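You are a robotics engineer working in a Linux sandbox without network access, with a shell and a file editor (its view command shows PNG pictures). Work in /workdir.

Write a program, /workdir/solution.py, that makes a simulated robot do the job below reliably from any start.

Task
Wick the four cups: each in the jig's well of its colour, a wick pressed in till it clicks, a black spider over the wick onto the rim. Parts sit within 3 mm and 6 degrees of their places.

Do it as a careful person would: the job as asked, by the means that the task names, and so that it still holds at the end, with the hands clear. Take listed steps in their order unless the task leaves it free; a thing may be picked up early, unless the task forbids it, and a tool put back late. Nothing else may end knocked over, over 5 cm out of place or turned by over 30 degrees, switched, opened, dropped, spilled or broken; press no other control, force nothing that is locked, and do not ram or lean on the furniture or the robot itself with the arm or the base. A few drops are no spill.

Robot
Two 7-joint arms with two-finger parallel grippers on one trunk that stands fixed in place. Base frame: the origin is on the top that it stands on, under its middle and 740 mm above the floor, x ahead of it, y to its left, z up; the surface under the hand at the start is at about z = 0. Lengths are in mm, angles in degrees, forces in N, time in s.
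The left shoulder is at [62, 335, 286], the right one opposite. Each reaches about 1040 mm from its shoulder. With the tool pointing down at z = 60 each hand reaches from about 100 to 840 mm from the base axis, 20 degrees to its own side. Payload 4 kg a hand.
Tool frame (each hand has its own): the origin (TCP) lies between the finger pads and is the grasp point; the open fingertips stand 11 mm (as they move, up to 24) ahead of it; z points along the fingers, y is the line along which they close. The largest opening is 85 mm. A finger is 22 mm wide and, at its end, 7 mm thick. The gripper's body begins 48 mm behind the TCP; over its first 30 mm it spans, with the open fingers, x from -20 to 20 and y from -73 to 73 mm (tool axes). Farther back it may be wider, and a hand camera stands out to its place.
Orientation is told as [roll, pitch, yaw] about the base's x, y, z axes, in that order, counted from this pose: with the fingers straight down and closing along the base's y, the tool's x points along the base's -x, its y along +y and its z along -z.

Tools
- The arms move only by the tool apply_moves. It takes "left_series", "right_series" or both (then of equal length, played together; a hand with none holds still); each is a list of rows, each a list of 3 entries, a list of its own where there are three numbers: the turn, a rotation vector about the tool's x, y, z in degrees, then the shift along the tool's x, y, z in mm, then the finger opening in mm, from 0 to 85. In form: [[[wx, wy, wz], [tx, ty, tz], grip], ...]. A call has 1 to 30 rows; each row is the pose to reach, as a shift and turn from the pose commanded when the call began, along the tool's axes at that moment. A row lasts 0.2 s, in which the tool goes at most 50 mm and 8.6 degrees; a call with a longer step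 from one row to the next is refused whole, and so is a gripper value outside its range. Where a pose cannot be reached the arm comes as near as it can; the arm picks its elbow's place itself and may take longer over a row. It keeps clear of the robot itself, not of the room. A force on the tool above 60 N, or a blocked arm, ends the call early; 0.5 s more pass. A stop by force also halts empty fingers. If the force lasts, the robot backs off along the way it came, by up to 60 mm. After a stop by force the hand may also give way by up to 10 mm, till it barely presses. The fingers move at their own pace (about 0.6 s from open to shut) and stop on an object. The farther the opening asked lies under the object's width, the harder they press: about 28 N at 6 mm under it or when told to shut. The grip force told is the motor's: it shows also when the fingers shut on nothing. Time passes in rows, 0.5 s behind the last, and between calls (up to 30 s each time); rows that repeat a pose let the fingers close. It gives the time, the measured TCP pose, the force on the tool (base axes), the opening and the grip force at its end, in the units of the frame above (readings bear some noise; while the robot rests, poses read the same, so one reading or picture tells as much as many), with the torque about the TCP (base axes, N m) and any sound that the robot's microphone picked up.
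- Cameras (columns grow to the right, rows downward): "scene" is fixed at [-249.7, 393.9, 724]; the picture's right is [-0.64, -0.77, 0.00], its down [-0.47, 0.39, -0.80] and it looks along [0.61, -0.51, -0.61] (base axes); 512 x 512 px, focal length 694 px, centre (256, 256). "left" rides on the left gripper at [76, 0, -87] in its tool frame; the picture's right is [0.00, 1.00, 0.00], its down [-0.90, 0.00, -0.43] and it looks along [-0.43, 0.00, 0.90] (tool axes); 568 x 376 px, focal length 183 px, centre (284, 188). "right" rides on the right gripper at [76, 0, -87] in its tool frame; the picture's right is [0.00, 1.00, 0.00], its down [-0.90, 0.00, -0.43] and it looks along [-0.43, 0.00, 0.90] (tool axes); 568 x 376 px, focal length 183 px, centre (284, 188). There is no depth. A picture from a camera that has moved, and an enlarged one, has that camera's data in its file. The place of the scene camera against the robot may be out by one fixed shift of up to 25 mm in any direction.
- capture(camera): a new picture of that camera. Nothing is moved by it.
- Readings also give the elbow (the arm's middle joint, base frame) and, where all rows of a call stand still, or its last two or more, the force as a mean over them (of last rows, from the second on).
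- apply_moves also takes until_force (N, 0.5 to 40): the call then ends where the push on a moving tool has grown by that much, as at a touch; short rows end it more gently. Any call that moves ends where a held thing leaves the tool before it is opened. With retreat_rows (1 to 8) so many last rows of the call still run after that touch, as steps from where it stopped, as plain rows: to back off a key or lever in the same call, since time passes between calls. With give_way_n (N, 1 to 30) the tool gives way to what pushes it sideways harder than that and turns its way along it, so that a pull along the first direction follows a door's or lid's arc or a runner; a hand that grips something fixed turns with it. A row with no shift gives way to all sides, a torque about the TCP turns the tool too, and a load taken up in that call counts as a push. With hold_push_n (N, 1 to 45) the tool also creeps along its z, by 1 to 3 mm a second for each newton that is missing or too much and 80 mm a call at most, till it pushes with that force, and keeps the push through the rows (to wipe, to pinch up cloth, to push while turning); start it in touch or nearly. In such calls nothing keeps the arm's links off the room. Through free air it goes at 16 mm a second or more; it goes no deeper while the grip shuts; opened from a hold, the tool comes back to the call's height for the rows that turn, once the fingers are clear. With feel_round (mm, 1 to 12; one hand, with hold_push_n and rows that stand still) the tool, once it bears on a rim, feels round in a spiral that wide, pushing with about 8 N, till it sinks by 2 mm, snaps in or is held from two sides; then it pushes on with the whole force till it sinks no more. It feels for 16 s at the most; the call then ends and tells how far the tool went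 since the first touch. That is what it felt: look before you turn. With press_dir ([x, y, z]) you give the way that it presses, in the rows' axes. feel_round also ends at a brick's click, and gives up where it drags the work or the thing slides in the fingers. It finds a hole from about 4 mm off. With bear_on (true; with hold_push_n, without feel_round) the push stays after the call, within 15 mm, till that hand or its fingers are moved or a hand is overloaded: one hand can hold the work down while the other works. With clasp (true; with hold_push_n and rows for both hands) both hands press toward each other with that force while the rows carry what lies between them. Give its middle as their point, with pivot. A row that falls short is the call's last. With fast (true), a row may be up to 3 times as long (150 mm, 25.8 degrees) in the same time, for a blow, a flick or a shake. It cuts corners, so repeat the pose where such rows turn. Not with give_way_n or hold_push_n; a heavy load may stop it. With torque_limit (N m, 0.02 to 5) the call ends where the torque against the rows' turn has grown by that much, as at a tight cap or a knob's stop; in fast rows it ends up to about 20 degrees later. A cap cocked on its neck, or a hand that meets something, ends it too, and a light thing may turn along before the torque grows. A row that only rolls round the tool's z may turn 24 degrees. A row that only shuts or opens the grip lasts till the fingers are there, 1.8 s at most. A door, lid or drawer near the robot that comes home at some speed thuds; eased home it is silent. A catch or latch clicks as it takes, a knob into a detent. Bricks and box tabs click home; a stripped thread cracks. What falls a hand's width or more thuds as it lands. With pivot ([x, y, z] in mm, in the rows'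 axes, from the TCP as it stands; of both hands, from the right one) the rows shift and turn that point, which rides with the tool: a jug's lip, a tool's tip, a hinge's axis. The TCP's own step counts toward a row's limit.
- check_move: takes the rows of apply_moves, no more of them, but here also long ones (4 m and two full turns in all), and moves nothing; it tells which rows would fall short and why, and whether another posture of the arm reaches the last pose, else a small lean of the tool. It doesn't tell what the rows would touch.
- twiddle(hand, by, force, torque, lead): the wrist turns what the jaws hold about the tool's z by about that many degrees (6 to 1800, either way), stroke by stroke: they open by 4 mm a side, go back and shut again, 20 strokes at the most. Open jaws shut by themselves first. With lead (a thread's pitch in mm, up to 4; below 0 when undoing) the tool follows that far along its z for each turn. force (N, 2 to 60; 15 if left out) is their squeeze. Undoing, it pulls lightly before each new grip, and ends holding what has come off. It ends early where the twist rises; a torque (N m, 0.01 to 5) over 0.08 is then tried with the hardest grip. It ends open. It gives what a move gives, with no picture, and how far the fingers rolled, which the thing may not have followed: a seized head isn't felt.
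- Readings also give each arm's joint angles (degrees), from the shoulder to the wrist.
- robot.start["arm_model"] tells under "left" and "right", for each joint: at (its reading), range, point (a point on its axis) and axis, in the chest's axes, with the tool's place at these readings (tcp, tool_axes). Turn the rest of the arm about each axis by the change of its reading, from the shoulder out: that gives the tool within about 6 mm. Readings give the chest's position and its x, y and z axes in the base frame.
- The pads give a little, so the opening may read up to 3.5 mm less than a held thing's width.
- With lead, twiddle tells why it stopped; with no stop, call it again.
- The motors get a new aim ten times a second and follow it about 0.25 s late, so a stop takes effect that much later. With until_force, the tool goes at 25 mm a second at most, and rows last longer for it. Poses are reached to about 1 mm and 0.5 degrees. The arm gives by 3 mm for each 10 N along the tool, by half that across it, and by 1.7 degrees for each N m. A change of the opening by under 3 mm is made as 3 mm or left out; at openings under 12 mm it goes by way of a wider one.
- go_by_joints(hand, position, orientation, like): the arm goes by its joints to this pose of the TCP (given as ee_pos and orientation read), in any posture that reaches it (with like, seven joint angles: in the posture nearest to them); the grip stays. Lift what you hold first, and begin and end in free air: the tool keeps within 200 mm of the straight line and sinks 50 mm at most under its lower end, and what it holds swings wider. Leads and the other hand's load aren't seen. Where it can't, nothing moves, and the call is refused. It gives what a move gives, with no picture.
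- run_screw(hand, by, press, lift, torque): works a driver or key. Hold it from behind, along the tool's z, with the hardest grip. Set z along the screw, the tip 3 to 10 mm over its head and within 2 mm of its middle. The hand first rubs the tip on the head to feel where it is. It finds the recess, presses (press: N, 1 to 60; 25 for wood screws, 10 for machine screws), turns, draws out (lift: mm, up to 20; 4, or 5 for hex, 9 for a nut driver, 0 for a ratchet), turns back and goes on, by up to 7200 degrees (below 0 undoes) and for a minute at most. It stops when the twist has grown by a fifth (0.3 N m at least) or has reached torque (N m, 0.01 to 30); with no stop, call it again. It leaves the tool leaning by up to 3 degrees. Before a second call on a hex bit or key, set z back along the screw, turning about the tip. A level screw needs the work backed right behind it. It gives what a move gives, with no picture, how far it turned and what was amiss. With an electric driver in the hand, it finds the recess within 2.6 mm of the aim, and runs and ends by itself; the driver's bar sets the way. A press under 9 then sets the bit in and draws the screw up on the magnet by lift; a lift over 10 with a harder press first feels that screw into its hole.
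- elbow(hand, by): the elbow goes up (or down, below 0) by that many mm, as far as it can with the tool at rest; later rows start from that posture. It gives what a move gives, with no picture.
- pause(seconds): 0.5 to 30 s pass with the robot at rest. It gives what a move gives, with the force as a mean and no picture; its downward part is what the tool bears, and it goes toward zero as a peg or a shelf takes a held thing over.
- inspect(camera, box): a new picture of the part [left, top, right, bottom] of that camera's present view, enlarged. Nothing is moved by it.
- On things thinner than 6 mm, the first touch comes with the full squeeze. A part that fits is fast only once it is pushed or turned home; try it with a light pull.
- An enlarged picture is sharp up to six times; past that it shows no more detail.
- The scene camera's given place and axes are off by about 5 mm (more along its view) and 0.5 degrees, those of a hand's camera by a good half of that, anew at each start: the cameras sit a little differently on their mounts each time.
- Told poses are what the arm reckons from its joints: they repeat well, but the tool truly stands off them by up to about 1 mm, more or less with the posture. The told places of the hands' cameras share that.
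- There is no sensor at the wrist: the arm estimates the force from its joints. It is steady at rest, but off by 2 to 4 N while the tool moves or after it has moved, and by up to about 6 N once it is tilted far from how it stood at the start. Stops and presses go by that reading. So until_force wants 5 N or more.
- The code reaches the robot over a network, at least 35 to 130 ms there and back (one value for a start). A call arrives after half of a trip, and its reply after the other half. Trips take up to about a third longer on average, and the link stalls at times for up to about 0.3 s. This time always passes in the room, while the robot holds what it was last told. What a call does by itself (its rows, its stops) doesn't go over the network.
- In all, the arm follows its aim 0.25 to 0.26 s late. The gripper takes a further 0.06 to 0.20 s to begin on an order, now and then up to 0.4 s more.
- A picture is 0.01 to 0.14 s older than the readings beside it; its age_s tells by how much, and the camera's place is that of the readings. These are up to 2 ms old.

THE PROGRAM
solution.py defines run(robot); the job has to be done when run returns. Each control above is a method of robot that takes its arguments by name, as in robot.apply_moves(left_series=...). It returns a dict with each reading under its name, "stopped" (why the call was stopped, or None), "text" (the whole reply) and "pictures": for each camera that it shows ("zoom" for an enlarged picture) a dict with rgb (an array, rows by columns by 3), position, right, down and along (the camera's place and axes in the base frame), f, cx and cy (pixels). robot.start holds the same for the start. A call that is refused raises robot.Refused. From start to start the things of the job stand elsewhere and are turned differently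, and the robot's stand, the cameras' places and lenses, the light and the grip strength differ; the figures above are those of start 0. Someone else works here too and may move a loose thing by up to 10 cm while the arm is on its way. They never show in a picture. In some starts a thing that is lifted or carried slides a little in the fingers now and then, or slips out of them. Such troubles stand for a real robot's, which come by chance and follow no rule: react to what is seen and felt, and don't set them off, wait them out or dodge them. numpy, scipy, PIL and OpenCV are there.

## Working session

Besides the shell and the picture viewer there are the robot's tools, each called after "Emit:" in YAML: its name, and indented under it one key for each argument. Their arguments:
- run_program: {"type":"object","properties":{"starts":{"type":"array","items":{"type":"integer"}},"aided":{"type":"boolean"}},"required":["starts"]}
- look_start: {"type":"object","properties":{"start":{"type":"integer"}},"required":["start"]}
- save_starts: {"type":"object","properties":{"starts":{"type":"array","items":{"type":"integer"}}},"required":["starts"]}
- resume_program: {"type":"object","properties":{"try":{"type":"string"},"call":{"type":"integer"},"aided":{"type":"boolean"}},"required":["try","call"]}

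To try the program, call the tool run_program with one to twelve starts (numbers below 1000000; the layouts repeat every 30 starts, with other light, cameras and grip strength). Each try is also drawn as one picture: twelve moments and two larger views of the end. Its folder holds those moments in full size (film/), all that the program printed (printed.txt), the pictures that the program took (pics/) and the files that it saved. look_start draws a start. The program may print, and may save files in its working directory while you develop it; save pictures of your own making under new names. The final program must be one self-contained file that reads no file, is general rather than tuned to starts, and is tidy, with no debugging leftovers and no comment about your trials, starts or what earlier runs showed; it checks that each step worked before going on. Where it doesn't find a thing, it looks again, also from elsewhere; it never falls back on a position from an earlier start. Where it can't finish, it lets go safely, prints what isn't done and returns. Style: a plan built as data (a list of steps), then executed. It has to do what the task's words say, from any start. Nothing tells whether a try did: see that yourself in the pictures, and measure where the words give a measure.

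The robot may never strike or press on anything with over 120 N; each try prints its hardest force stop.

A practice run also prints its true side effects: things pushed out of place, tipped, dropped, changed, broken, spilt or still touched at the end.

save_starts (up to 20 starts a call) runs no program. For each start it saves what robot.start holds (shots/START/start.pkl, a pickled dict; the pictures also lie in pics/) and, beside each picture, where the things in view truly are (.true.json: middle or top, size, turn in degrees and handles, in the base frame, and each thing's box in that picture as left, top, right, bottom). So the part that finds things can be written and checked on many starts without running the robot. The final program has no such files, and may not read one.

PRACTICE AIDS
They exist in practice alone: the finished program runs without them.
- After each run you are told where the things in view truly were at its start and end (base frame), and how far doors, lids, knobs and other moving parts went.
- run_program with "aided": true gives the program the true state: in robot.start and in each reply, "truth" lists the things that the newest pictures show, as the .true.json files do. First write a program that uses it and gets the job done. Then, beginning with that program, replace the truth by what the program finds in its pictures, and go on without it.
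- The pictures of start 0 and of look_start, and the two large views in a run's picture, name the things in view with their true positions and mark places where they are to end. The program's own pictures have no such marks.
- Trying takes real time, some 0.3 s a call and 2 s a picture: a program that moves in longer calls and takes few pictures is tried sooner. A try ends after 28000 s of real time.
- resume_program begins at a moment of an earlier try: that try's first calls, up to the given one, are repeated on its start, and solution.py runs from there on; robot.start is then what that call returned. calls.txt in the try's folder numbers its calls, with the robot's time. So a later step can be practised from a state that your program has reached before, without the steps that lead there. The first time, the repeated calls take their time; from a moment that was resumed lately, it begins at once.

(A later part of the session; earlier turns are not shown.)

Emit:
run_program:
  starts: [180,181,183,185,188,189,192,198,202,204,205,209]

```text
start 180: the program ran to its end; ended at 796 s after 694 calls; force stops 0; side effects: none; picture: runs/054_start180/film.png
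truly, at the start (base frame, mm): wicking jig middle [280.0, -82.0, 16.0], turned -141.0 degrees; candle cup middle [306.0, 191.0, 38.0], turned -77.0 degrees; wick spider middle [294.0, -336.0, 20.0], turned -90.0 degrees; candle cup middle [372.0, 296.0, 38.0], turned -77.0 degrees; wick spider middle [294.0, -418.0, 20.0], turned -90.0 degrees; candle cup middle [286.0, 277.0, 38.0], turned -77.0 degrees; wick spider middle [386.0, -336.0, 20.0], turned -90.0 degrees; candle cup middle [392.0, 211.0, 38.0], turned -77.0 degrees; wick spider middle [394.0, -413.0, 20.0], turned -132.0 degrees; stiff wick middle [268.0, -267.0, 54.0], turned -90.0 degrees; stiff wick middle [316.0, -267.0, 54.0], turned -90.0 degrees; stiff wick middle [364.0, -267.0, 54.0], turned -90.0 degrees; stiff wick middle [412.0, -267.0, 54.0], turned -90.0 degrees; wicking leaflet middle [586.0, -54.0, 133.0], turned -84.0 degrees; wick board middle [340.0, -352.0, 4.0], turned -90.0 degrees; cup board middle [339.0, 244.0, 4.0], turned -77.0 degrees
truly, at the end (base frame, mm): wicking jig middle [280.0, -82.0, 16.0], turned -141.0 degrees; candle cup middle [376.0, -13.0, 44.0], turned -97.0 degrees; wick spider middle [317.0, -58.0, 79.0], turned -21.0 degrees; candle cup middle [315.0, -63.0, 44.0], turned -175.0 degrees; wick spider middle [258.0, -106.0, 79.0], turned -20.0 degrees; candle cup middle [255.0, -112.0, 44.0], turned -157.0 degrees; wick spider middle [378.0, -7.0, 79.0], turned -21.0 degrees; candle cup middle [194.0, -162.0, 44.0], turned -142.0 degrees; wick spider middle [197.0, -156.0, 79.0], turned -21.0 degrees; stiff wick middle [255.0, -112.0, 65.0], turned -56.0 degrees; stiff wick middle [315.0, -63.0, 65.0], turned -57.0 degrees; stiff wick middle [376.0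, -13.0, 65.0], turned -71.0 degrees; stiff wick middle [194.0, -162.0, 65.0], turned -57.0 degrees; wick board middle [340.0, -352.0, 4.0], turned -90.0 degrees; cup board middle [339.0, 244.0, 4.0], turned -77.0 degrees
With the spider for the pink well: the spider is no longer where it was.

start 181: the program ran to its end; ended at 780 s after 681 calls; force stops 0; side effects: none; picture: runs/054_start181/film.png
truly, at the start (base frame, mm): wicking jig middle [275.0, -47.0, 16.0], turned -90.0 degrees; candle cup middle [294.0, 184.0, 38.0], turned -85.0 degrees; wick spider middle [294.0, -336.0, 20.0], turned -90.0 degrees; candle cup middle [374.0, 279.0, 38.0], turned -85.0 degrees; wick spider middle [294.0, -418.0, 20.0], turned -90.0 degrees; candle cup middle [286.0, 272.0, 38.0], turned -85.0 degrees; wick spider middle [398.0, -327.0, 20.0], turned 77.0 degrees; candle cup middle [382.0, 192.0, 38.0], turned -85.0 degrees; wick spider middle [386.0, -418.0, 20.0], turned -90.0 degrees; stiff wick middle [268.0, -267.0, 54.0], turned -90.0 degrees; stiff wick middle [316.0, -267.0, 54.0], turned -90.0 degrees; stiff wick middle [364.0, -267.0, 54.0], turned -90.0 degrees; stiff wick middle [412.0, -267.0, 54.0], turned -90.0 degrees; wicking leaflet middle [587.0, -53.0, 133.0], turned -96.0 degrees; wick board middle [340.0, -352.0, 4.0], turned -90.0 degrees; cup board middle [334.0, 232.0, 4.0], turned -85.0 degrees
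truly, at the end (base frame, mm): wicking jig middle [275.0, -47.0, 16.0], turned -90.0 degrees; candle cup middle [283.0, 71.0, 44.0], turned -100.0 degrees; wick spider middle [279.0, 77.0, 79.0], turned 31.0 degrees; candle cup middle [283.0, -8.0, 44.0], turned -131.0 degrees; wick spider middle [282.0, -80.0, 79.0], turned 30.0 degrees; candle cup middle [284.0, -86.0, 44.0], turned -130.0 degrees; wick spider middle [281.0, -13.0, 79.0], turned 150.0 degrees; candle cup middle [283.0, -165.0, 44.0], turned -116.0 degrees; wick spider middle [289.0, -165.0, 79.0], turned -91.0 degrees; stiff wick middle [283.0, 71.0, 65.0], turned -51.0 degrees; stiff wick middle [283.0, -8.0, 65.0], turned -54.0 degrees; stiff wick middle [284.0, -86.0, 65.0], turned -68.0 degrees; stiff wick middle [283.0, -165.0, 65.0], turned -81.0 degrees; wick board middle [340.0, -352.0, 4.0], turned -90.0 degrees; cup board middle [334.0, 231.0, 4.0], turned -85.0 degrees

start 183: the program ran to its end; ended at 789 s after 670 calls; force stops 0; side effects: none; picture: runs/054_start183/film.png
truly, at the start (base frame, mm): wicking jig middle [240.0, 48.0, 16.0], turned 57.0 degrees; candle cup middle [281.0, 303.0, 38.0], turned -95.0 degrees; wick spider middle [312.0, -241.0, 20.0], turned -69.0 degrees; candle cup middle [376.0, 383.0, 38.0], turned -95.0 degrees; wick spider middle [294.0, -318.0, 20.0], turned -90.0 degrees; candle cup middle [289.0, 391.0, 38.0], turned -95.0 degrees; wick spider middle [386.0, -236.0, 20.0], turned -90.0 degrees; candle cup middle [368.0, 295.0, 38.0], turned -95.0 degrees; wick spider middle [386.0, -318.0, 20.0], turned -90.0 degrees; stiff wick middle [268.0, -167.0, 54.0], turned -90.0 degrees; stiff wick middle [316.0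, -167.0, 54.0], turned -90.0 degrees; stiff wick middle [364.0, -167.0, 54.0], turned -90.0 degrees; stiff wick middle [412.0, -167.0, 54.0], turned -90.0 degrees; wicking leaflet middle [604.0, 80.0, 133.0], turned -88.0 degrees; wick board middle [340.0, -252.0, 4.0], turned -90.0 degrees; cup board middle [328.0, 343.0, 4.0], turned -95.0 degrees
truly, at the end (base frame, mm): wicking jig middle [240.0, 48.0, 16.0], turned 57.0 degrees; candle cup middle [171.0, -46.0, 44.0], turned -143.0 degrees; wick spider middle [302.0, 155.0, 79.0], turned -63.0 degrees; candle cup middle [212.0, 20.0, 44.0], turned 173.0 degrees; wick spider middle [218.0, 24.0, 79.0], turned -63.0 degrees; candle cup middle [254.0, 86.0, 44.0], turned 173.0 degrees; wick spider middle [260.0, 89.0, 79.0], turned -62.0 degrees; candle cup middle [296.0, 152.0, 44.0], turned -142.0 degrees; wick spider middle [177.0, -42.0, 79.0], turned -62.0 degrees; stiff wick middle [254.0, 86.0, 65.0], turned -62.0 degrees; stiff wick middle [296.0, 152.0, 65.0], turned -57.0 degrees; stiff wick middle [212.0, 20.0, 65.0], turned -42.0 degrees; stiff wick middle [171.0, -46.0, 65.0], turned -42.0 degrees; cup board middle [328.0, 343.0, 4.0], turned -95.0 degrees; wick board middle [340.0, -252.0, 4.0], turned -90.0 degrees

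start 185: the program ran to its end; ended at 877 s after 707 calls; force stops 0; side effects: none; picture: runs/054_start185/film.png
truly, at the start (base frame, mm): wicking jig middle [237.0, -36.0, 16.0], turned 33.0 degrees; candle cup middle [306.0, 195.0, 38.0], turned -87.0 degrees; wick spider middle [299.0, -338.0, 20.0], turned -85.0 degrees; candle cup middle [390.0, 287.0, 38.0], turned -87.0 degrees; wick spider middle [306.0, -420.0, 20.0], turned -85.0 degrees; candle cup middle [302.0, 283.0, 38.0], turned -87.0 degrees; wick spider middle [391.0, -331.0, 20.0], turned -85.0 degrees; candle cup middle [394.0, 199.0, 38.0], turned -87.0 degrees; wick spider middle [397.0, -413.0, 20.0], turned -85.0 degrees; stiff wick middle [268.0, -272.0, 54.0], turned -85.0 degrees; stiff wick middle [316.0, -268.0, 54.0], turned -85.0 degrees; stiff wick middle [363.0, -264.0, 54.0], turned -85.0 degrees; stiff wick middle [411.0, -260.0, 54.0], turned -85.0 degrees; wicking leaflet middle [578.0, -20.0, 133.0], turned -91.0 degrees; wick board middle [346.0, -351.0, 4.0], turned -85.0 degrees; cup board middle [348.0, 241.0, 4.0], turned -87.0 degrees
truly, at the end (base frame, mm): wicking jig middle [237.0, -36.0, 16.0], turned 33.0 degrees; candle cup middle [135.0, -92.0, 44.0], turned -159.0 degrees; wick spider middle [263.0, -2.0, 79.0], turned 32.0 degrees; candle cup middle [200.0, -50.0, 44.0], turned -175.0 degrees; wick spider middle [140.0, -92.0, 79.0], turned -86.0 degrees; candle cup middle [266.0, -8.0, 44.0], turned -175.0 degrees; wick spider middle [336.0, 34.0, 79.0], turned -87.0 degrees; candle cup middle [331.0, 34.0, 44.0], turned -115.0 degrees; wick spider middle [197.0, -45.0, 79.0], turned 33.0 degrees; stiff wick middle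 [266.0, -8.0, 65.0], turned -41.0 degrees; stiff wick middle [135.0, -92.0, 65.0], turned -38.0 degrees; stiff wick middle [331.0, 34.0, 65.0], turned -60.0 degrees; stiff wick middle [200.0, -50.0, 65.0], turned -54.0 degrees; wick board middle [346.0, -351.0, 4.0], turned -85.0 degrees; cup board middle [348.0, 241.0, 4.0], turned -87.0 degrees

start 188: the program ran to its end; ended at 765 s after 654 calls; force stops 0; side effects: none; picture: runs/054_start188/film.png
truly, at the start (base frame, mm): wicking jig middle [275.0, 3.0, 16.0], turned -90.0 degrees; candle cup middle [292.0, 256.0, 38.0], turned -85.0 degrees; wick spider middle [294.0, -286.0, 20.0], turned -90.0 degrees; candle cup middle [373.0, 351.0, 38.0], turned -85.0 degrees; wick spider middle [313.0, -366.0, 20.0], turned -96.0 degrees; candle cup middle [286.0, 344.0, 38.0], turned -85.0 degrees; wick spider middle [386.0, -286.0, 20.0], turned -90.0 degrees; candle cup middle [380.0, 263.0, 38.0], turned -85.0 degrees; wick spider middle [386.0, -368.0, 20.0], turned -90.0 degrees; stiff wick middle [268.0, -217.0, 54.0], turned -90.0 degrees; stiff wick middle [316.0, -217.0, 54.0], turned -90.0 degrees; stiff wick middle [364.0, -217.0, 54.0], turned -90.0 degrees; stiff wick middle [412.0, -217.0, 54.0], turned -90.0 degrees; wicking leaflet middle [602.0, -7.0, 133.0], turned -85.0 degrees; wick board middle [340.0, -302.0, 4.0], turned -90.0 degrees; cup board middle [333.0, 304.0, 4.0], turned -85.0 degrees
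truly, at the end (base frame, mm): wicking jig middle [275.0, 3.0, 16.0], turned -90.0 degrees; candle cup middle [283.0, 121.0, 44.0], turned -115.0 degrees; wick spider middle [289.0, 121.0, 79.0], turned -89.0 degrees; candle cup middle [283.0, 43.0, 44.0], turned -146.0 degrees; wick spider middle [288.0, -35.0, 79.0], turned -91.0 degrees; candle cup middle [283.0, -35.0, 44.0], turned -145.0 degrees; wick spider middle [289.0, 43.0, 79.0], turned -90.0 degrees; candle cup middle [284.0, -114.0, 44.0], turned -131.0 degrees; wick spider middle [290.0, -114.0, 79.0], turned -90.0 degrees; stiff wick middle [283.0, 121.0, 65.0], turned -54.0 degrees; stiff wick middle [283.0, 43.0, 65.0], turned -52.0 degrees; stiff wick middle [283.0, -35.0, 65.0], turned -55.0 degrees; stiff wick middle [284.0, -114.0, 65.0], turned -69.0 degrees; cup board middle [333.0, 304.0, 4.0], turned -85.0 degrees; wick board middle [340.0, -302.0, 4.0], turned -90.0 degrees

start 189: the program ran to its end; ended at 732 s after 628 calls; force stops 0; side effects: none; picture: runs/054_start189/film.png
truly, at the start (base frame, mm): wicking jig middle [290.0, -43.0, 16.0], turned -161.0 degrees; candle cup middle [300.0, 151.0, 38.0], turned -93.0 degrees; wick spider middle [305.0, -381.0, 20.0], turned -89.0 degrees; candle cup middle [392.0, 235.0, 38.0], turned -93.0 degrees; wick spider middle [294.0, -468.0, 20.0], turned -90.0 degrees; candle cup middle [304.0, 239.0, 38.0], turned -93.0 degrees; wick spider middle [392.0, -380.0, 20.0], turned 115.0 degrees; candle cup middle [388.0, 147.0, 38.0], turned -93.0 degrees; wick spider middle [365.0, -471.0, 20.0], turned 85.0 degrees; stiff wick middle [268.0, -317.0, 54.0], turned -90.0 degrees; stiff wick middle [316.0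, -317.0, 54.0], turned -90.0 degrees; stiff wick middle [364.0, -317.0, 54.0], turned -90.0 degrees; stiff wick middle [412.0, -317.0, 54.0], turned -90.0 degrees; wicking leaflet middle [591.0, -43.0, 133.0], turned -95.0 degrees; wick board middle [340.0, -402.0, 4.0], turned -90.0 degrees; cup board middle [346.0, 193.0, 4.0], turned -93.0 degrees
truly, at the end (base frame, mm): wicking jig middle [290.0, -43.0, 16.0], turned -161.0 degrees; candle cup middle [403.0, -13.0, 44.0], turned -89.0 degrees; wick spider middle [333.0, -34.0, 79.0], turned -41.0 degrees; candle cup middle [329.0, -39.0, 44.0], turned -104.0 degrees; wick spider middle [186.0, -83.0, 79.0], turned -41.0 degrees; candle cup middle [255.0, -63.0, 44.0], turned -104.0 degrees; wick spider middle [397.0, -12.0, 79.0], turned 77.0 degrees; candle cup middle [182.0, -87.0, 44.0], turned -133.0 degrees; wick spider middle [258.0, -68.0, 79.0], turned -162.0 degrees; stiff wick middle [182.0, -87.0, 65.0], turned -26.0 degrees; stiff wick middle [329.0, -39.0, 65.0], turned -41.0 degrees; stiff wick middle [255.0, -63.0, 65.0], turned -40.0 degrees; stiff wick middle [403.0, -13.0, 65.0], turned -44.0 degrees; wick board middle [340.0, -402.0, 4.0], turned -90.0 degrees; cup board middle [346.0, 193.0, 4.0], turned -93.0 degrees

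start 192: the program ran to its end; ended at 767 s after 663 calls; force stops 0; side effects: none; picture: runs/054_start192/film.png
truly, at the start (base frame, mm): wicking jig middle [225.0, -47.0, 16.0], turned -90.0 degrees; candle cup middle [227.0, 207.0, 38.0], turned -88.0 degrees; wick spider middle [246.0, -331.0, 20.0], turned -91.0 degrees; candle cup middle [312.0, 298.0, 38.0], turned -88.0 degrees; wick spider middle [244.0, -413.0, 20.0], turned -91.0 degrees; candle cup middle [224.0, 295.0, 38.0], turned -88.0 degrees; wick spider middle [343.0, -336.0, 20.0], turned -10.0 degrees; candle cup middle [315.0, 210.0, 38.0], turned -88.0 degrees; wick spider middle [336.0, -415.0, 20.0], turned -91.0 degrees; stiff wick middle [221.0, -261.0, 54.0], turned -91.0 degrees; stiff wick middle [269.0, -262.0, 54.0], turned -91.0 degrees; stiff wick middle [317.0, -264.0, 54.0], turned -91.0 degrees; stiff wick middle [365.0, -265.0, 54.0], turned -91.0 degrees; wicking leaflet middle [552.0, -7.0, 133.0], turned -90.0 degrees; wick board middle [291.0, -348.0, 4.0], turned -91.0 degrees
truly, at the end (base frame, mm): wicking jig middle [225.0, -47.0, 16.0], turned -90.0 degrees; candle cup middle [234.0, 71.0, 44.0], turned -103.0 degrees; wick spider middle [231.0, 77.0, 79.0], turned 30.0 degrees; candle cup middle [233.0, -7.0, 44.0], turned -132.0 degrees; wick spider middle [238.0, -85.0, 79.0], turned -90.0 degrees; candle cup middle [233.0, -85.0, 44.0], turned -148.0 degrees; wick spider middle [230.0, -2.0, 79.0], turned 30.0 degrees; candle cup middle [233.0, -163.0, 44.0], turned -133.0 degrees; wick spider middle [240.0, -163.0, 79.0], turned -90.0 degrees; stiff wick middle [234.0, 71.0, 65.0], turned -57.0 degrees; stiff wick middle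 [233.0, -7.0, 65.0], turned -49.0 degrees; stiff wick middle [233.0, -85.0, 65.0], turned -49.0 degrees; stiff wick middle [233.0, -163.0, 65.0], turned -65.0 degrees; wick board middle [291.0, -348.0, 4.0], turned -91.0 degrees; cup board middle [270.0, 253.0, 4.0], turned -88.0 degrees

start 198: the program ran to its end; ended at 754 s after 649 calls; force stops 0; side effects: none; picture: runs/054_start198/film.png
truly, at the start (base frame, mm): wicking jig middle [237.0, -39.0, 16.0], turned 42.0 degrees; candle cup middle [295.0, 189.0, 38.0], turned -89.0 degrees; wick spider middle [301.0, -331.0, 20.0], turned -94.0 degrees; candle cup middle [382.0, 278.0, 38.0], turned -89.0 degrees; wick spider middle [295.0, -412.0, 20.0], turned -94.0 degrees; candle cup middle [294.0, 277.0, 38.0], turned -89.0 degrees; wick spider middle [393.0, -337.0, 20.0], turned -94.0 degrees; candle cup middle [383.0, 190.0, 38.0], turned -89.0 degrees; wick spider middle [387.0, -419.0, 20.0], turned -94.0 degrees; stiff wick middle [281.0, -260.0, 54.0], turned -94.0 degrees; stiff wick middle [328.0, -263.0, 54.0], turned -94.0 degrees; stiff wick middle [376.0, -267.0, 54.0], turned -94.0 degrees; stiff wick middle [424.0, -271.0, 54.0], turned -94.0 degrees; wicking leaflet middle [580.0, 13.0, 133.0], turned -87.0 degrees; wick board middle [346.0, -350.0, 4.0], turned -94.0 degrees; cup board middle [338.0, 233.0, 4.0], turned -89.0 degrees
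truly, at the end (base frame, mm): wicking jig middle [237.0, -39.0, 16.0], turned 42.0 degrees; candle cup middle [145.0, -111.0, 44.0], turned -135.0 degrees; wick spider middle [324.0, 48.0, 79.0], turned -76.0 degrees; candle cup middle [203.0, -59.0, 44.0], turned -167.0 degrees; wick spider middle [199.0, -54.0, 79.0], turned 42.0 degrees; candle cup middle [260.0, -6.0, 44.0], turned -169.0 degrees; wick spider middle [266.0, -4.0, 79.0], turned -76.0 degrees; candle cup middle [319.0, 47.0, 44.0], turned -106.0 degrees; wick spider middle [141.0, -106.0, 79.0], turned 41.0 degrees; stiff wick middle [319.0, 47.0, 65.0], turned -53.0 degrees; stiff wick middle [260.0, -6.0, 65.0], turned -52.0 degrees; stiff wick middle [203.0, -59.0, 65.0], turned -52.0 degrees; stiff wick middle [145.0, -111.0, 65.0], turned -37.0 degrees; wick board middle [346.0, -350.0, 4.0], turned -94.0 degrees; cup board middle [338.0, 233.0, 4.0], turned -89.0 degrees

start 202: the program ran to its end; ended at 806 s after 723 calls; force stops 0; side effects: none; picture: runs/054_start202/film.png
truly, at the start (base frame, mm): wicking jig middle [293.0, 43.0, 16.0], turned -162.0 degrees; candle cup middle [306.0, 347.0, 38.0], turned -82.0 degrees; wick spider middle [294.0, -186.0, 20.0], turned -90.0 degrees; candle cup middle [381.0, 446.0, 38.0], turned -82.0 degrees; wick spider middle [294.0, -268.0, 20.0], turned -90.0 degrees; candle cup middle [294.0, 434.0, 38.0], turned -82.0 degrees; wick spider middle [386.0, -186.0, 20.0], turned -90.0 degrees; candle cup middle [393.0, 359.0, 38.0], turned -82.0 degrees; wick spider middle [386.0, -268.0, 20.0], turned -90.0 degrees; stiff wick middle [268.0, -117.0, 54.0], turned -90.0 degrees; stiff wick middle [316.0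, -117.0, 54.0], turned -90.0 degrees; stiff wick middle [364.0, -117.0, 54.0], turned -90.0 degrees; stiff wick middle [412.0, -117.0, 54.0], turned -90.0 degrees; wick board middle [340.0, -202.0, 4.0], turned -90.0 degrees; wicking leaflet middle [609.0, 111.0, 133.0], turned -91.0 degrees; cup board middle [344.0, 397.0, 4.0], turned -82.0 degrees
truly, at the end (base frame, mm): wicking jig middle [293.0, 43.0, 16.0], turned -162.0 degrees; candle cup middle [407.0, 70.0, 44.0], turned -104.0 degrees; wick spider middle [188.0, 4.0, 79.0], turned -41.0 degrees; candle cup middle [332.0, 47.0, 44.0], turned -128.0 degrees; wick spider middle [336.0, 51.0, 79.0], turned -43.0 degrees; candle cup middle [258.0, 24.0, 44.0], turned -134.0 degrees; wick spider middle [411.0, 76.0, 79.0], turned -41.0 degrees; candle cup middle [184.0, -1.0, 44.0], turned -139.0 degrees; wick spider middle [263.0, 28.0, 79.0], turned -43.0 degrees; stiff wick middle [184.0, -1.0, 65.0], turned -71.0 degrees; stiff wick middle [332.0, 47.0, 65.0], turned -88.0 degrees; stiff wick middle [258.0, 24.0, 65.0], turned -50.0 degrees; stiff wick middle [407.0, 70.0, 65.0], turned -65.0 degrees; cup board middle [344.0, 397.0, 4.0], turned -82.0 degrees; wick board middle [340.0, -202.0, 4.0], turned -90.0 degrees
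With the spider for the teal well: the right hand: stopped in row 4 (right hand): the held thing left the tool; the commanded pose is now the measured one.
With the spider for the teal well: the right hand: stopped in row 16 (right hand): the held thing left the tool; the commanded pose is now the measured one.

start 204: the program ran to its end; ended at 798 s after 693 calls; force stops 0; side effects: none; picture: runs/054_start204/film.png
truly, at the start (base frame, mm): wicking jig middle [261.0, 18.0, 16.0], turned -166.0 degrees; candle cup middle [230.0, 246.0, 38.0], turned -90.0 degrees; wick spider middle [244.0, -286.0, 20.0], turned -90.0 degrees; candle cup middle [317.0, 335.0, 38.0], turned -90.0 degrees; wick spider middle [244.0, -368.0, 20.0], turned -90.0 degrees; candle cup middle [229.0, 334.0, 38.0], turned -90.0 degrees; wick spider middle [325.0, -292.0, 20.0], turned 1.0 degrees; candle cup middle [318.0, 247.0, 38.0], turned -90.0 degrees; wick spider middle [336.0, -368.0, 20.0], turned -90.0 degrees; stiff wick middle [218.0, -217.0, 54.0], turned -90.0 degrees; stiff wick middle [266.0, -217.0, 54.0], turned -90.0 degrees; stiff wick middle [314.0, -217.0, 54.0], turned -90.0 degrees; stiff wick middle [362.0, -217.0, 54.0], turned -90.0 degrees; wicking leaflet middle [555.0, 54.0, 133.0], turned -90.0 degrees; wick board middle [290.0, -302.0, 4.0], turned -90.0 degrees
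truly, at the end (base frame, mm): wicking jig middle [261.0, 18.0, 16.0], turned -166.0 degrees; candle cup middle [377.0, 39.0, 44.0], turned -105.0 degrees; wick spider middle [305.0, 24.0, 79.0], turned -46.0 degrees; candle cup middle [301.0, 20.0, 44.0], turned -119.0 degrees; wick spider middle [154.0, -13.0, 79.0], turned -46.0 degrees; candle cup middle [226.0, 1.0, 44.0], turned -120.0 degrees; wick spider middle [371.0, 41.0, 79.0], turned 76.0 degrees; candle cup middle [149.0, -18.0, 44.0], turned -120.0 degrees; wick spider middle [230.0, 5.0, 79.0], turned -46.0 degrees; stiff wick middle [149.0, -18.0, 65.0], turned -40.0 degrees; stiff wick middle [226.0, 1.0, 65.0], turned -54.0 degrees; stiff wick middle [301.0, 20.0, 65.0], turned -54.0 degrees; stiff wick middle [377.0, 39.0, 65.0], turned -68.0 degrees; wick board middle [290.0, -302.0, 4.0], turned -90.0 degrees; cup board middle [273.0, 291.0, 4.0], turned -90.0 degrees
With the spider for the pink well: the spider is no longer where it was.

start 205: the program ran to its end; ended at 817 s after 699 calls; force stops 0; side effects: none; picture: runs/054_start205/film.png
truly, at the start (base frame, mm): wicking jig middle [175.0, -47.0, 16.0], turned -90.0 degrees; candle cup middle [198.0, 191.0, 38.0], turned -89.0 degrees; wick spider middle [194.0, -336.0, 20.0], turned -90.0 degrees; candle cup middle [284.0, 281.0, 38.0], turned -89.0 degrees; wick spider middle [194.0, -418.0, 20.0], turned -90.0 degrees; wick spider middle [298.0, -342.0, 20.0], turned 179.0 degrees; candle cup middle [286.0, 193.0, 38.0], turned -89.0 degrees; wick spider middle [286.0, -418.0, 20.0], turned -90.0 degrees; stiff wick middle [168.0, -267.0, 54.0], turned -90.0 degrees; stiff wick middle [216.0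, -267.0, 54.0], turned -90.0 degrees; stiff wick middle [264.0, -267.0, 54.0], turned -90.0 degrees; stiff wick middle [312.0, -267.0, 54.0], turned -90.0 degrees; wicking leaflet middle [527.0, -56.0, 133.0], turned -91.0 degrees; wick board middle [240.0, -352.0, 4.0], turned -90.0 degrees
truly, at the end (base frame, mm): wicking jig middle [175.0, -47.0, 16.0], turned -90.0 degrees; candle cup middle [184.0, 71.0, 44.0], turned -104.0 degrees; wick spider middle [189.0, 71.0, 79.0], turned -90.0 degrees; candle cup middle [183.0, -7.0, 44.0], turned -149.0 degrees; wick spider middle [180.0, -79.0, 79.0], turned 29.0 degrees; candle cup middle [183.0, -85.0, 44.0], turned -134.0 degrees; wick spider middle [189.0, -7.0, 79.0], turned -89.0 degrees; candle cup middle [183.0, -163.0, 44.0], turned -133.0 degrees; wick spider middle [181.0, -158.0, 79.0], turned 30.0 degrees; stiff wick middle [184.0, 71.0, 65.0], turned -33.0 degrees; stiff wick middle [183.0, -7.0, 65.0], turned -42.0 degrees; stiff wick middle [183.0, -85.0, 65.0], turned -48.0 degrees; stiff wick middle [183.0, -163.0, 65.0], turned -48.0 degrees; wick board middle [240.0, -352.0, 4.0], turned -90.0 degrees; cup board middle [241.0, 236.0, 4.0], turned -89.0 degrees
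With the spider for the orange well: the spider is no longer where it was.

start 209: the program ran to its end; ended at 787 s after 641 calls; force stops 0; side effects: none; picture: runs/054_start209/film.png
truly, at the start (base frame, mm): wicking jig middle [317.0, -120.0, 16.0], turned 139.0 degrees; candle cup middle [294.0, 150.0, 38.0], turned -88.0 degrees; wick spider middle [294.0, -386.0, 20.0], turned -90.0 degrees; candle cup middle [379.0, 240.0, 38.0], turned -88.0 degrees; wick spider middle [294.0, -468.0, 20.0], turned -90.0 degrees; candle cup middle [291.0, 238.0, 38.0], turned -88.0 degrees; wick spider middle [386.0, -386.0, 20.0], turned -90.0 degrees; candle cup middle [382.0, 152.0, 38.0], turned -88.0 degrees; wick spider middle [386.0, -468.0, 20.0], turned -90.0 degrees; stiff wick middle [268.0, -317.0, 54.0], turned -90.0 degrees; stiff wick middle [316.0, -317.0, 54.0], turned -90.0 degrees; stiff wick middle [364.0, -317.0, 54.0], turned -90.0 degrees; stiff wick middle [412.0, -317.0, 54.0], turned -90.0 degrees; wicking leaflet middle [609.0, -100.0, 133.0], turned -92.0 degrees; wick board middle [340.0, -402.0, 4.0], turned -90.0 degrees; cup board middle [336.0, 195.0, 4.0], turned -88.0 degrees
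truly, at the end (base frame, mm): wicking jig middle [317.0, -120.0, 16.0], turned 139.0 degrees; candle cup middle [402.0, -202.0, 44.0], turned -95.0 degrees; wick spider middle [222.0, -42.0, 79.0], turned 19.0 degrees; candle cup middle [341.0, -151.0, 44.0], turned -129.0 degrees; wick spider middle [399.0, -197.0, 79.0], turned 20.0 degrees; candle cup middle [282.0, -100.0, 44.0], turned -106.0 degrees; wick spider middle [280.0, -94.0, 79.0], turned 19.0 degrees; candle cup middle [223.0, -49.0, 44.0], turned -127.0 degrees; wick spider middle [340.0, -146.0, 79.0], turned 19.0 degrees; stiff wick middle [223.0, -49.0, 65.0], turned -23.0 degrees; stiff wick middle [282.0, -100.0, 65.0], turned -21.0 degrees; stiff wick middle [341.0, -151.0, 65.0], turned -55.0 degrees; stiff wick middle [402.0, -202.0, 65.0], turned -71.0 degrees; wick board middle [340.0, -402.0, 4.0], turned -90.0 degrees; cup board middle [336.0, 195.0, 4.0], turned -88.0 degrees
```

```bash
cd /workdir && cat dev/ends.py && python3 dev/ends.py 054 && for d in runs/054_*; do echo "== $d"; cat $d/printed.txt; done
```

```text
import sys,glob,json,numpy as np,cv2,os
from PIL import Image
rows=[]
for d in sorted(glob.glob(f'/workdir/runs/{sys.argv[1]}_*')):
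    fs=sorted(glob.glob(d+'/pics/*.png'),key=lambda f:int(os.path.basename(f).split('_')[0]))
    ims=[]; last=None
    for f in fs[::-1]:
        p=json.load(open(f[:-4]+'.json')); pos=np.array(p.get('position') or p.get('camera',{}).get('position'))
        if last is None or np.linalg.norm(pos-last)>20:
            i=np.array(Image.open(f).convert('RGB')).astype(float); ims.append(cv2.resize(np.clip(i*200/np.percentile(i,80),0,255).astype(np.uint8),(170,150),interpolation=cv2.INTER_AREA))
        last=pos
        if len(ims)==4: break
    r=np.ascontiguousarray(np.pad(np.hstack(ims[::-1]),((0,4),(0,8),(0,0)))); cv2.putText(r,d.split('start')[-1],(4,18),0,.6,(255,0,0),2); rows.append(r)
while len(rows)%2: rows.append(rows[0]*0)
Image.fromarray(np.vstack([np.hstack(rows[k:k+2]) for k in range(0,len(rows),2)])).save('/workdir/dev/m.png')
== runs/054_start180
With the spider for the pink well: the spider is no longer where it was.
== runs/054_start181
== runs/054_start183
== runs/054_start185
== runs/054_start188
== runs/054_start189
== runs/054_start192
== runs/054_start198
== runs/054_start202
With the spider for the teal well: the right hand: stopped in row 4 (right hand): the held thing left the tool; the commanded pose is now the measured one.
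With the spider for the teal well: the right hand: stopped in row 16 (right hand): the held thing left the tool; the commanded pose is now the measured one.
== runs/054_start204
With the spider for the pink well: the spider is no longer where it was.
== runs/054_start205
With the spider for the orange well: the spider is no longer where it was.
== runs/054_start209
```

View /workdir/dev/m.png

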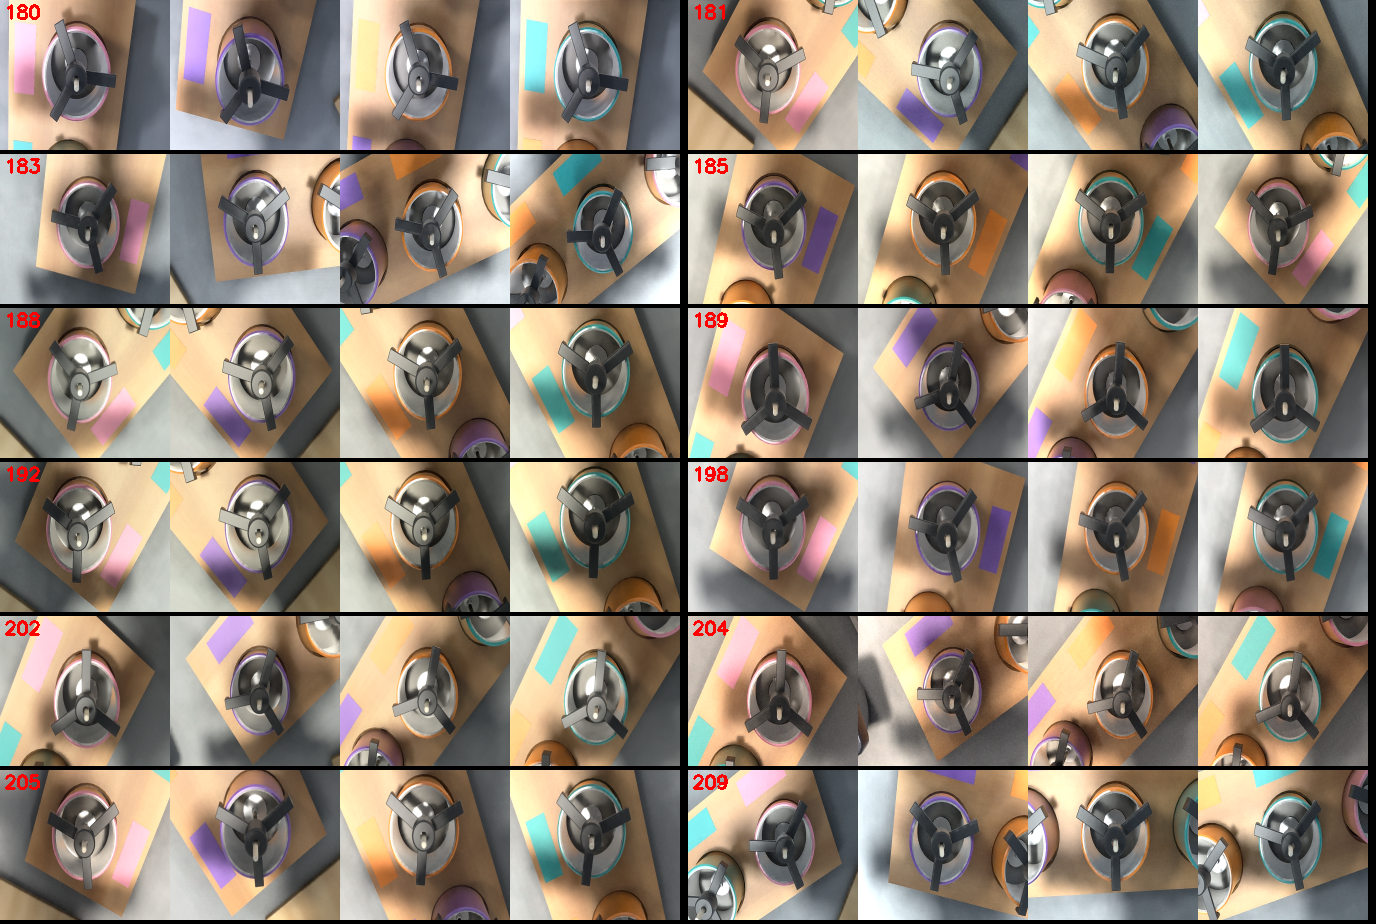

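```bash
cd /workdir && for d in runs/054_*; do echo "$d clicks: $(grep -ci click $d/calls.txt) thuds: $(grep -ci thud $d/calls.txt)"; done; head -c 600 runs/054_start180/calls.txt; echo; grep -n -i "click" solution.py; echo ---; grep -n -i "trial\|earlier run\|start [0-9]\|TODO\|debug\|np.save\|imwrite\|^import\|^from" solution.py; cmp solution.py dev/solution_052.py && echo same; sed -n 1,40p solution.py; tail -60 solution.py
```

```text
runs/054_start180 clicks: 0 thuds: 0
runs/054_start181 clicks: 0 thuds: 0
runs/054_start183 clicks: 0 thuds: 0
runs/054_start185 clicks: 0 thuds: 0
runs/054_start188 clicks: 0 thuds: 0
runs/054_start189 clicks: 0 thuds: 0
runs/054_start192 clicks: 0 thuds: 0
runs/054_start198 clicks: 0 thuds: 0
runs/054_start202 clicks: 0 thuds: 0
runs/054_start204 clicks: 0 thuds: 0
runs/054_start205 clicks: 0 thuds: 0
runs/054_start209 clicks: 0 thuds: 0
1 0.1 s capture
2 0.2 s capture
3 1.2 s apply_moves
4 2.2 s go_by_joints
5 3.7 s go_by_joints
6 5.2 s go_by_joints
7 6.6 s go_by_joints
8 8.1 s go_by_joints
9 9.5 s go_by_joints
10 11.0 s go_by_joints
11 12.5 s go_by_joints
12 14.0 s go_by_joints
13 15.0 s apply_moves
14 21.2 s go_by_joints
15 23.2 s go_by_joints
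16 25.2 s go_by_joints
17 27.1 s go_by_joints
18 29.1 s go_by_joints
19 31.1 s go_by_joints
20 33.1 s go_by_joints
21 35.1 s go_by_joints
22 36.7 s go_by_joints
23 38.5 s go_by_joints
24 40.6 s go_by_joints
25 42.2 s go_by_joints
26 43.3 s pause
27 43.4 s capture
28 45.0 s pause
29 45
1:"""Wick four candle cups: cups into their wells, wicks clicked in, spiders onto the rims.
1670:        """Push the wick down, a little at a time; tells whether it clicked."""
1673:        while not any("snap" in sound or "click" in sound for sound in arm.heard):
---
7:from dataclasses import dataclass, field, replace
8:from functools import lru_cache
9:from itertools import permutations, product
11:import cv2
12:import numpy as np
13:from scipy import ndimage, optimize
14:from scipy.spatial.transform import Rotation
same
"""Wick four candle cups: cups into their wells, wicks clicked in, spiders onto the rims.

Lengths are in mm, angles in degrees, forces in N; places are in the robot's base frame.
A tool attitude is told as a heading (the way its camera side faces) and a tilt (about the
line along which the fingers close, the camera side going down).
"""
from dataclasses import dataclass, field, replace
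from functools import lru_cache
from itertools import permutations, product

import cv2
import numpy as np
from scipy import ndimage, optimize
from scipy.spatial.transform import Rotation

# The jig, in its own frame: x along the row of wells, y away from the labels.
JIG_HALF = (162.0, 52.0)
JIG_TOP = 32.0
WELL_X = (-117.0, -39.0, 39.0, 117.0)
WELL_Y = 8.0
WELL_FLOOR = 14.0
LABEL_Y = -38.0
LABEL_HALF = (22.0, 9.0)

# The parts; heights count from a part's foot.
BOARD_TOP = 8.0
BOARD_HALVES = ((90.0, 90.0), (110.0, 100.0))
CUP_RADIUS, CUP_HEIGHT = 26.0, 60.0
WICK_RADIUS, WICK_HEIGHT = 10.0, 92.0
SPIDER_RADIUS, SPIDER_HEIGHT = 30.0, 25.0
LEG_YAWS, LEG_WIDTH, LEG_END = (0.0, 120.0, 240.0), 6.6, np.array([25.0, 0.0, 5.0])
RIM = WELL_FLOOR + CUP_HEIGHT
WICK_SEAT = 19.0
SPIDER_SEAT = RIM - 7.0

# The leaflet leans back on its stand.
LEAFLET_HALF, LEAFLET_TOP, LEAFLET_LEAN = 210.0, 265.0, 0.5

# The work takes up the boards and at least this area; farther from it than the margins there may be walls.
LEAST_WORK_AREA = np.array([[150.0, -335.0, 0.0], [395.0, 335.0, 0.0]])
            try:
                if step.kind is not WICK and self.overlook(self.table.seat(step).p + UP * 20.0, 230.0):
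                    self.verify(step)
            except Setback as setback:
                print(f"With {step}: {setback}.")
                self.table.done.remove(step)

    def take_stock(self):
        """Let each arm find the jig and look over the boards on its side."""
        self.table.tried_in_vain = []
        for arm in (self.arms["right"], self.arms["left"]):
            self.survey(arm)
            side = np.sign(SHOULDER[arm.side][1])
            places = [board.mean(0) for board in self.table.boards if board.mean(0)[1] * side > 0]
            for place, kind in product(places or [(300.0, 300.0 * side)], KINDS) if self.table.jig else ():
                if self.table.missing(kind):
                    self.scan(place, kind)
        if self.table.jig is None:
            raise Setback("the jig is nowhere to be seen")

    def withdraw(self):
        """Let go of anything that is still held and take the hand away from the table."""
        try:
            self.recover()
        except (Setback, self.busy.robot.Refused) as trouble:
            print(f"While withdrawing: {trouble}.")


def make_plan(table):
    """All cups, the nearest to the jig first; then the wicks and the spiders, the farthest well first."""
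    stock = np.mean([part.middle for part in table.loose if part.kind is not CUP] or [table.jig.p], axis=0)

    def cup_distance(colour):
        return min((apart(part.middle, table.jig.p) for part in table.loose if part.colour == colour), default=np.inf)
    far_first = sorted(table.wells, key=lambda colour: -apart(table.seat(Step(CUP, colour)).p, stock))
    return ([Step(CUP, colour) for colour in sorted(table.wells, key=cup_distance)]
            + [Step(kind, colour) for kind in (WICK, SPIDER) for colour in far_first])


def run(robot):
    job = Job(robot)
    plan = [Step(kind, colour) for kind in KINDS for colour in LABEL_TINT]
    try:
        for arm in job.arms.values():
            arm.go(arm.aim.at_height(max(arm.aim.p[2], HIGH + 10.0)))
            arm.park(job.table.hurdles())
        for _ in range(ROUNDS):
            job.take_stock()
            plan = make_plan(job.table)
            for step in plan:
                job.carry_out(step)
            job.review()
            if all(step in job.table.done for step in plan):
                break
    except (Setback, robot.Refused) as trouble:
        print(f"Cannot go on: {trouble}.")
    job.withdraw()
    for step in plan:
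        if step not in job.table.done:
            print(f"Not done: {step}.")
```

View /workdir/runs/054_start202/film.png

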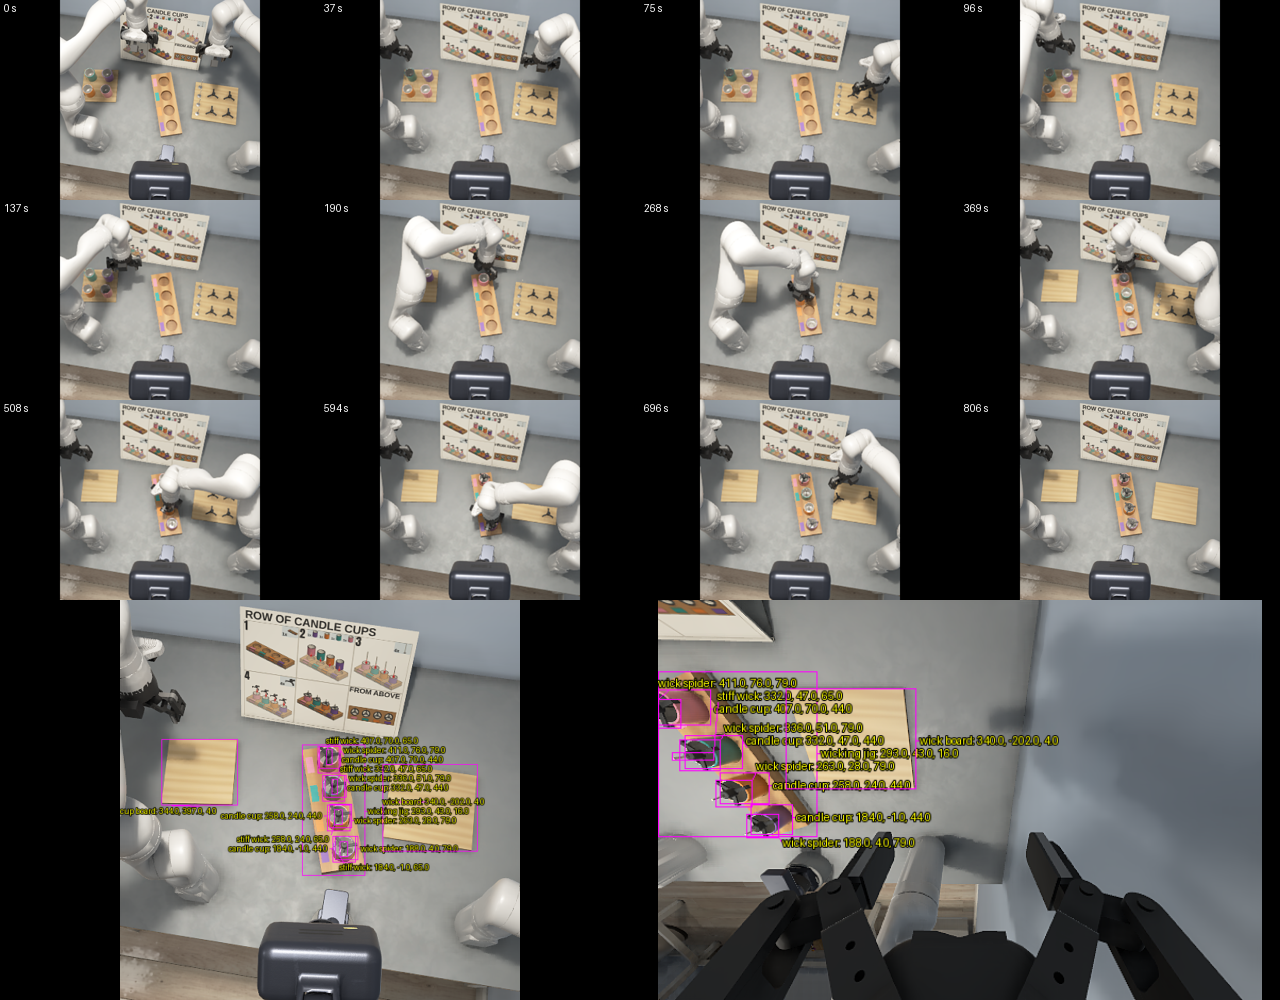

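```bash
cd /workdir && sed -n 1640,1700p solution.py; cat runs/052_*/printed.txt | sort | uniq -c
```

```text
        arm.grip(arm.move.opening)
        arm.holds = None
        arm.go(arm.aim.shifted(way_up(arm.aim) * 65.0), 20.0)

    def set_down(self, arm, target):
        """Put the held part on a free spot."""
        arm.carry(target.shifted(UP * CARRY_HEIGHT), self.table.hurdles())
        if target.lean < 1.0:
            self.measure_in_hand(arm)
            self.line_up(arm, target, 15.0)
        self.lower(arm, target.p[2])
        self.let_go(arm)

    def aim_at(self, arm, step):
        """The seat as it shows from here: the well for a cup, the cup for the rest."""
        table, seat = self.table, self.table.seat(step)
        if step.kind is CUP:
            view = arm.camera.look(ring(95.0, JIG_TOP, *seat.p[:2]), solids_of([arm.load] + table.seated()))
            sighting = fit(JIG, table.jig, [view], freedom(2.5, 2.5, 0.5, yaw=0.8), Pose(seat.p))
            if sighting.support < 0.45:
                raise Setback("the jig is not where it was")
            table.jig = sighting.pose.at_height(0.0)
            return table.seat(step)
        cup = Part(CUP, table.seat(Step(CUP, step.colour)))
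        seen = match(CUP, [arm.camera.look(cup.surroundings(8.0), arm.load.solids)], cup.pose, freedom(2.5, 2.5, 1.0))
        if seen is None:
            raise Setback(f"the {step.colour} cup does not show in its well")
        return upright(*seen.pose.p[:2], seat.p[2], seat.yaw)

    def press(self, arm):
        """Push the wick down, a little at a time; tells whether it clicked."""
        arm.rest()
        idle, start = arm.force[2], arm.pose.p[2]
        while not any("snap" in sound or "click" in sound for sound in arm.heard):
            if arm.force[2] - idle > 40.0 or arm.aim.p[2] < start - 24.0 or arm.pose.p[2] < start - 8.0:
                return False
            arm.go(arm.aim.shifted(-UP * 2.0))
        return True

    def straighten(self, arm, seat):
        """A spider may roll between the fingers on its way down: ease it up, turn it back and lower it again."""
        self.measure_in_hand(arm)
        if abs(wrap(arm.load.pose.yaw - seat.yaw, SPIDER.period)) > 2.0:
            arm.go(arm.pose.shifted(UP * 3.0))
            arm.go(self.placing(arm, seat.shifted(UP * 3.0)))
            self.lower(arm, seat.p[2])

    def insert(self, arm, step):
        """Line the held part up with its seat and push it home; if it catches, try a little to each side."""
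        kind = step.kind
        for aside in [np.zeros(3), *1.2 * along(arm.pose.yaw + np.array([180.0, 60.0, -60.0]))]:
            self.measure_in_hand(arm)
            seat = self.aim_at(arm, step).shifted(aside)
            self.line_up(arm, seat, kind.hover - 5.0 - kind.seat)
            arm.heard = []
            above = self.lower(arm, seat.p[2])
            if not arm.grips:
                break
            if self.press(arm) if kind is WICK and above < 5.0 else above < 2.5:
                if kind is SPIDER:
                    self.straighten(arm, seat)
      1 With the cup for the pink well: the left hand: stopped in row 16 (left hand): the held thing left the tool; the commanded pose is now the measured one.
      1 With the cup for the pink well: the left hand: stopped in row 7 (left hand): the held thing left the tool; the commanded pose is now the measured one.
      1 With the cup for the teal well: the left hand: stopped in row 16 (left hand): the held thing left the tool; the commanded pose is now the measured one.
      1 With the spider for the orange well: the right hand: stopped in row 17 (right hand): the held thing left the tool; the commanded pose is now the measured one.
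      1 With the spider for the orange well: the spider is no longer where it was.
      1 With the spider for the pink well: the fingers met something beside the spider.
      1 With the spider for the pink well: the right hand: stopped in row 7 (right hand): the held thing left the tool; the commanded pose is now the measured one.
      1 With the spider for the pink well: the spider does not sit right.
      1 With the spider for the pink well: the spider is no longer where it was.
      1 With the spider for the purple well: the right hand: stopped in row 8 (right hand): the held thing left the tool; the commanded pose is now the measured one.
      1 With the spider for the purple well: the spider is no longer where it was.
```

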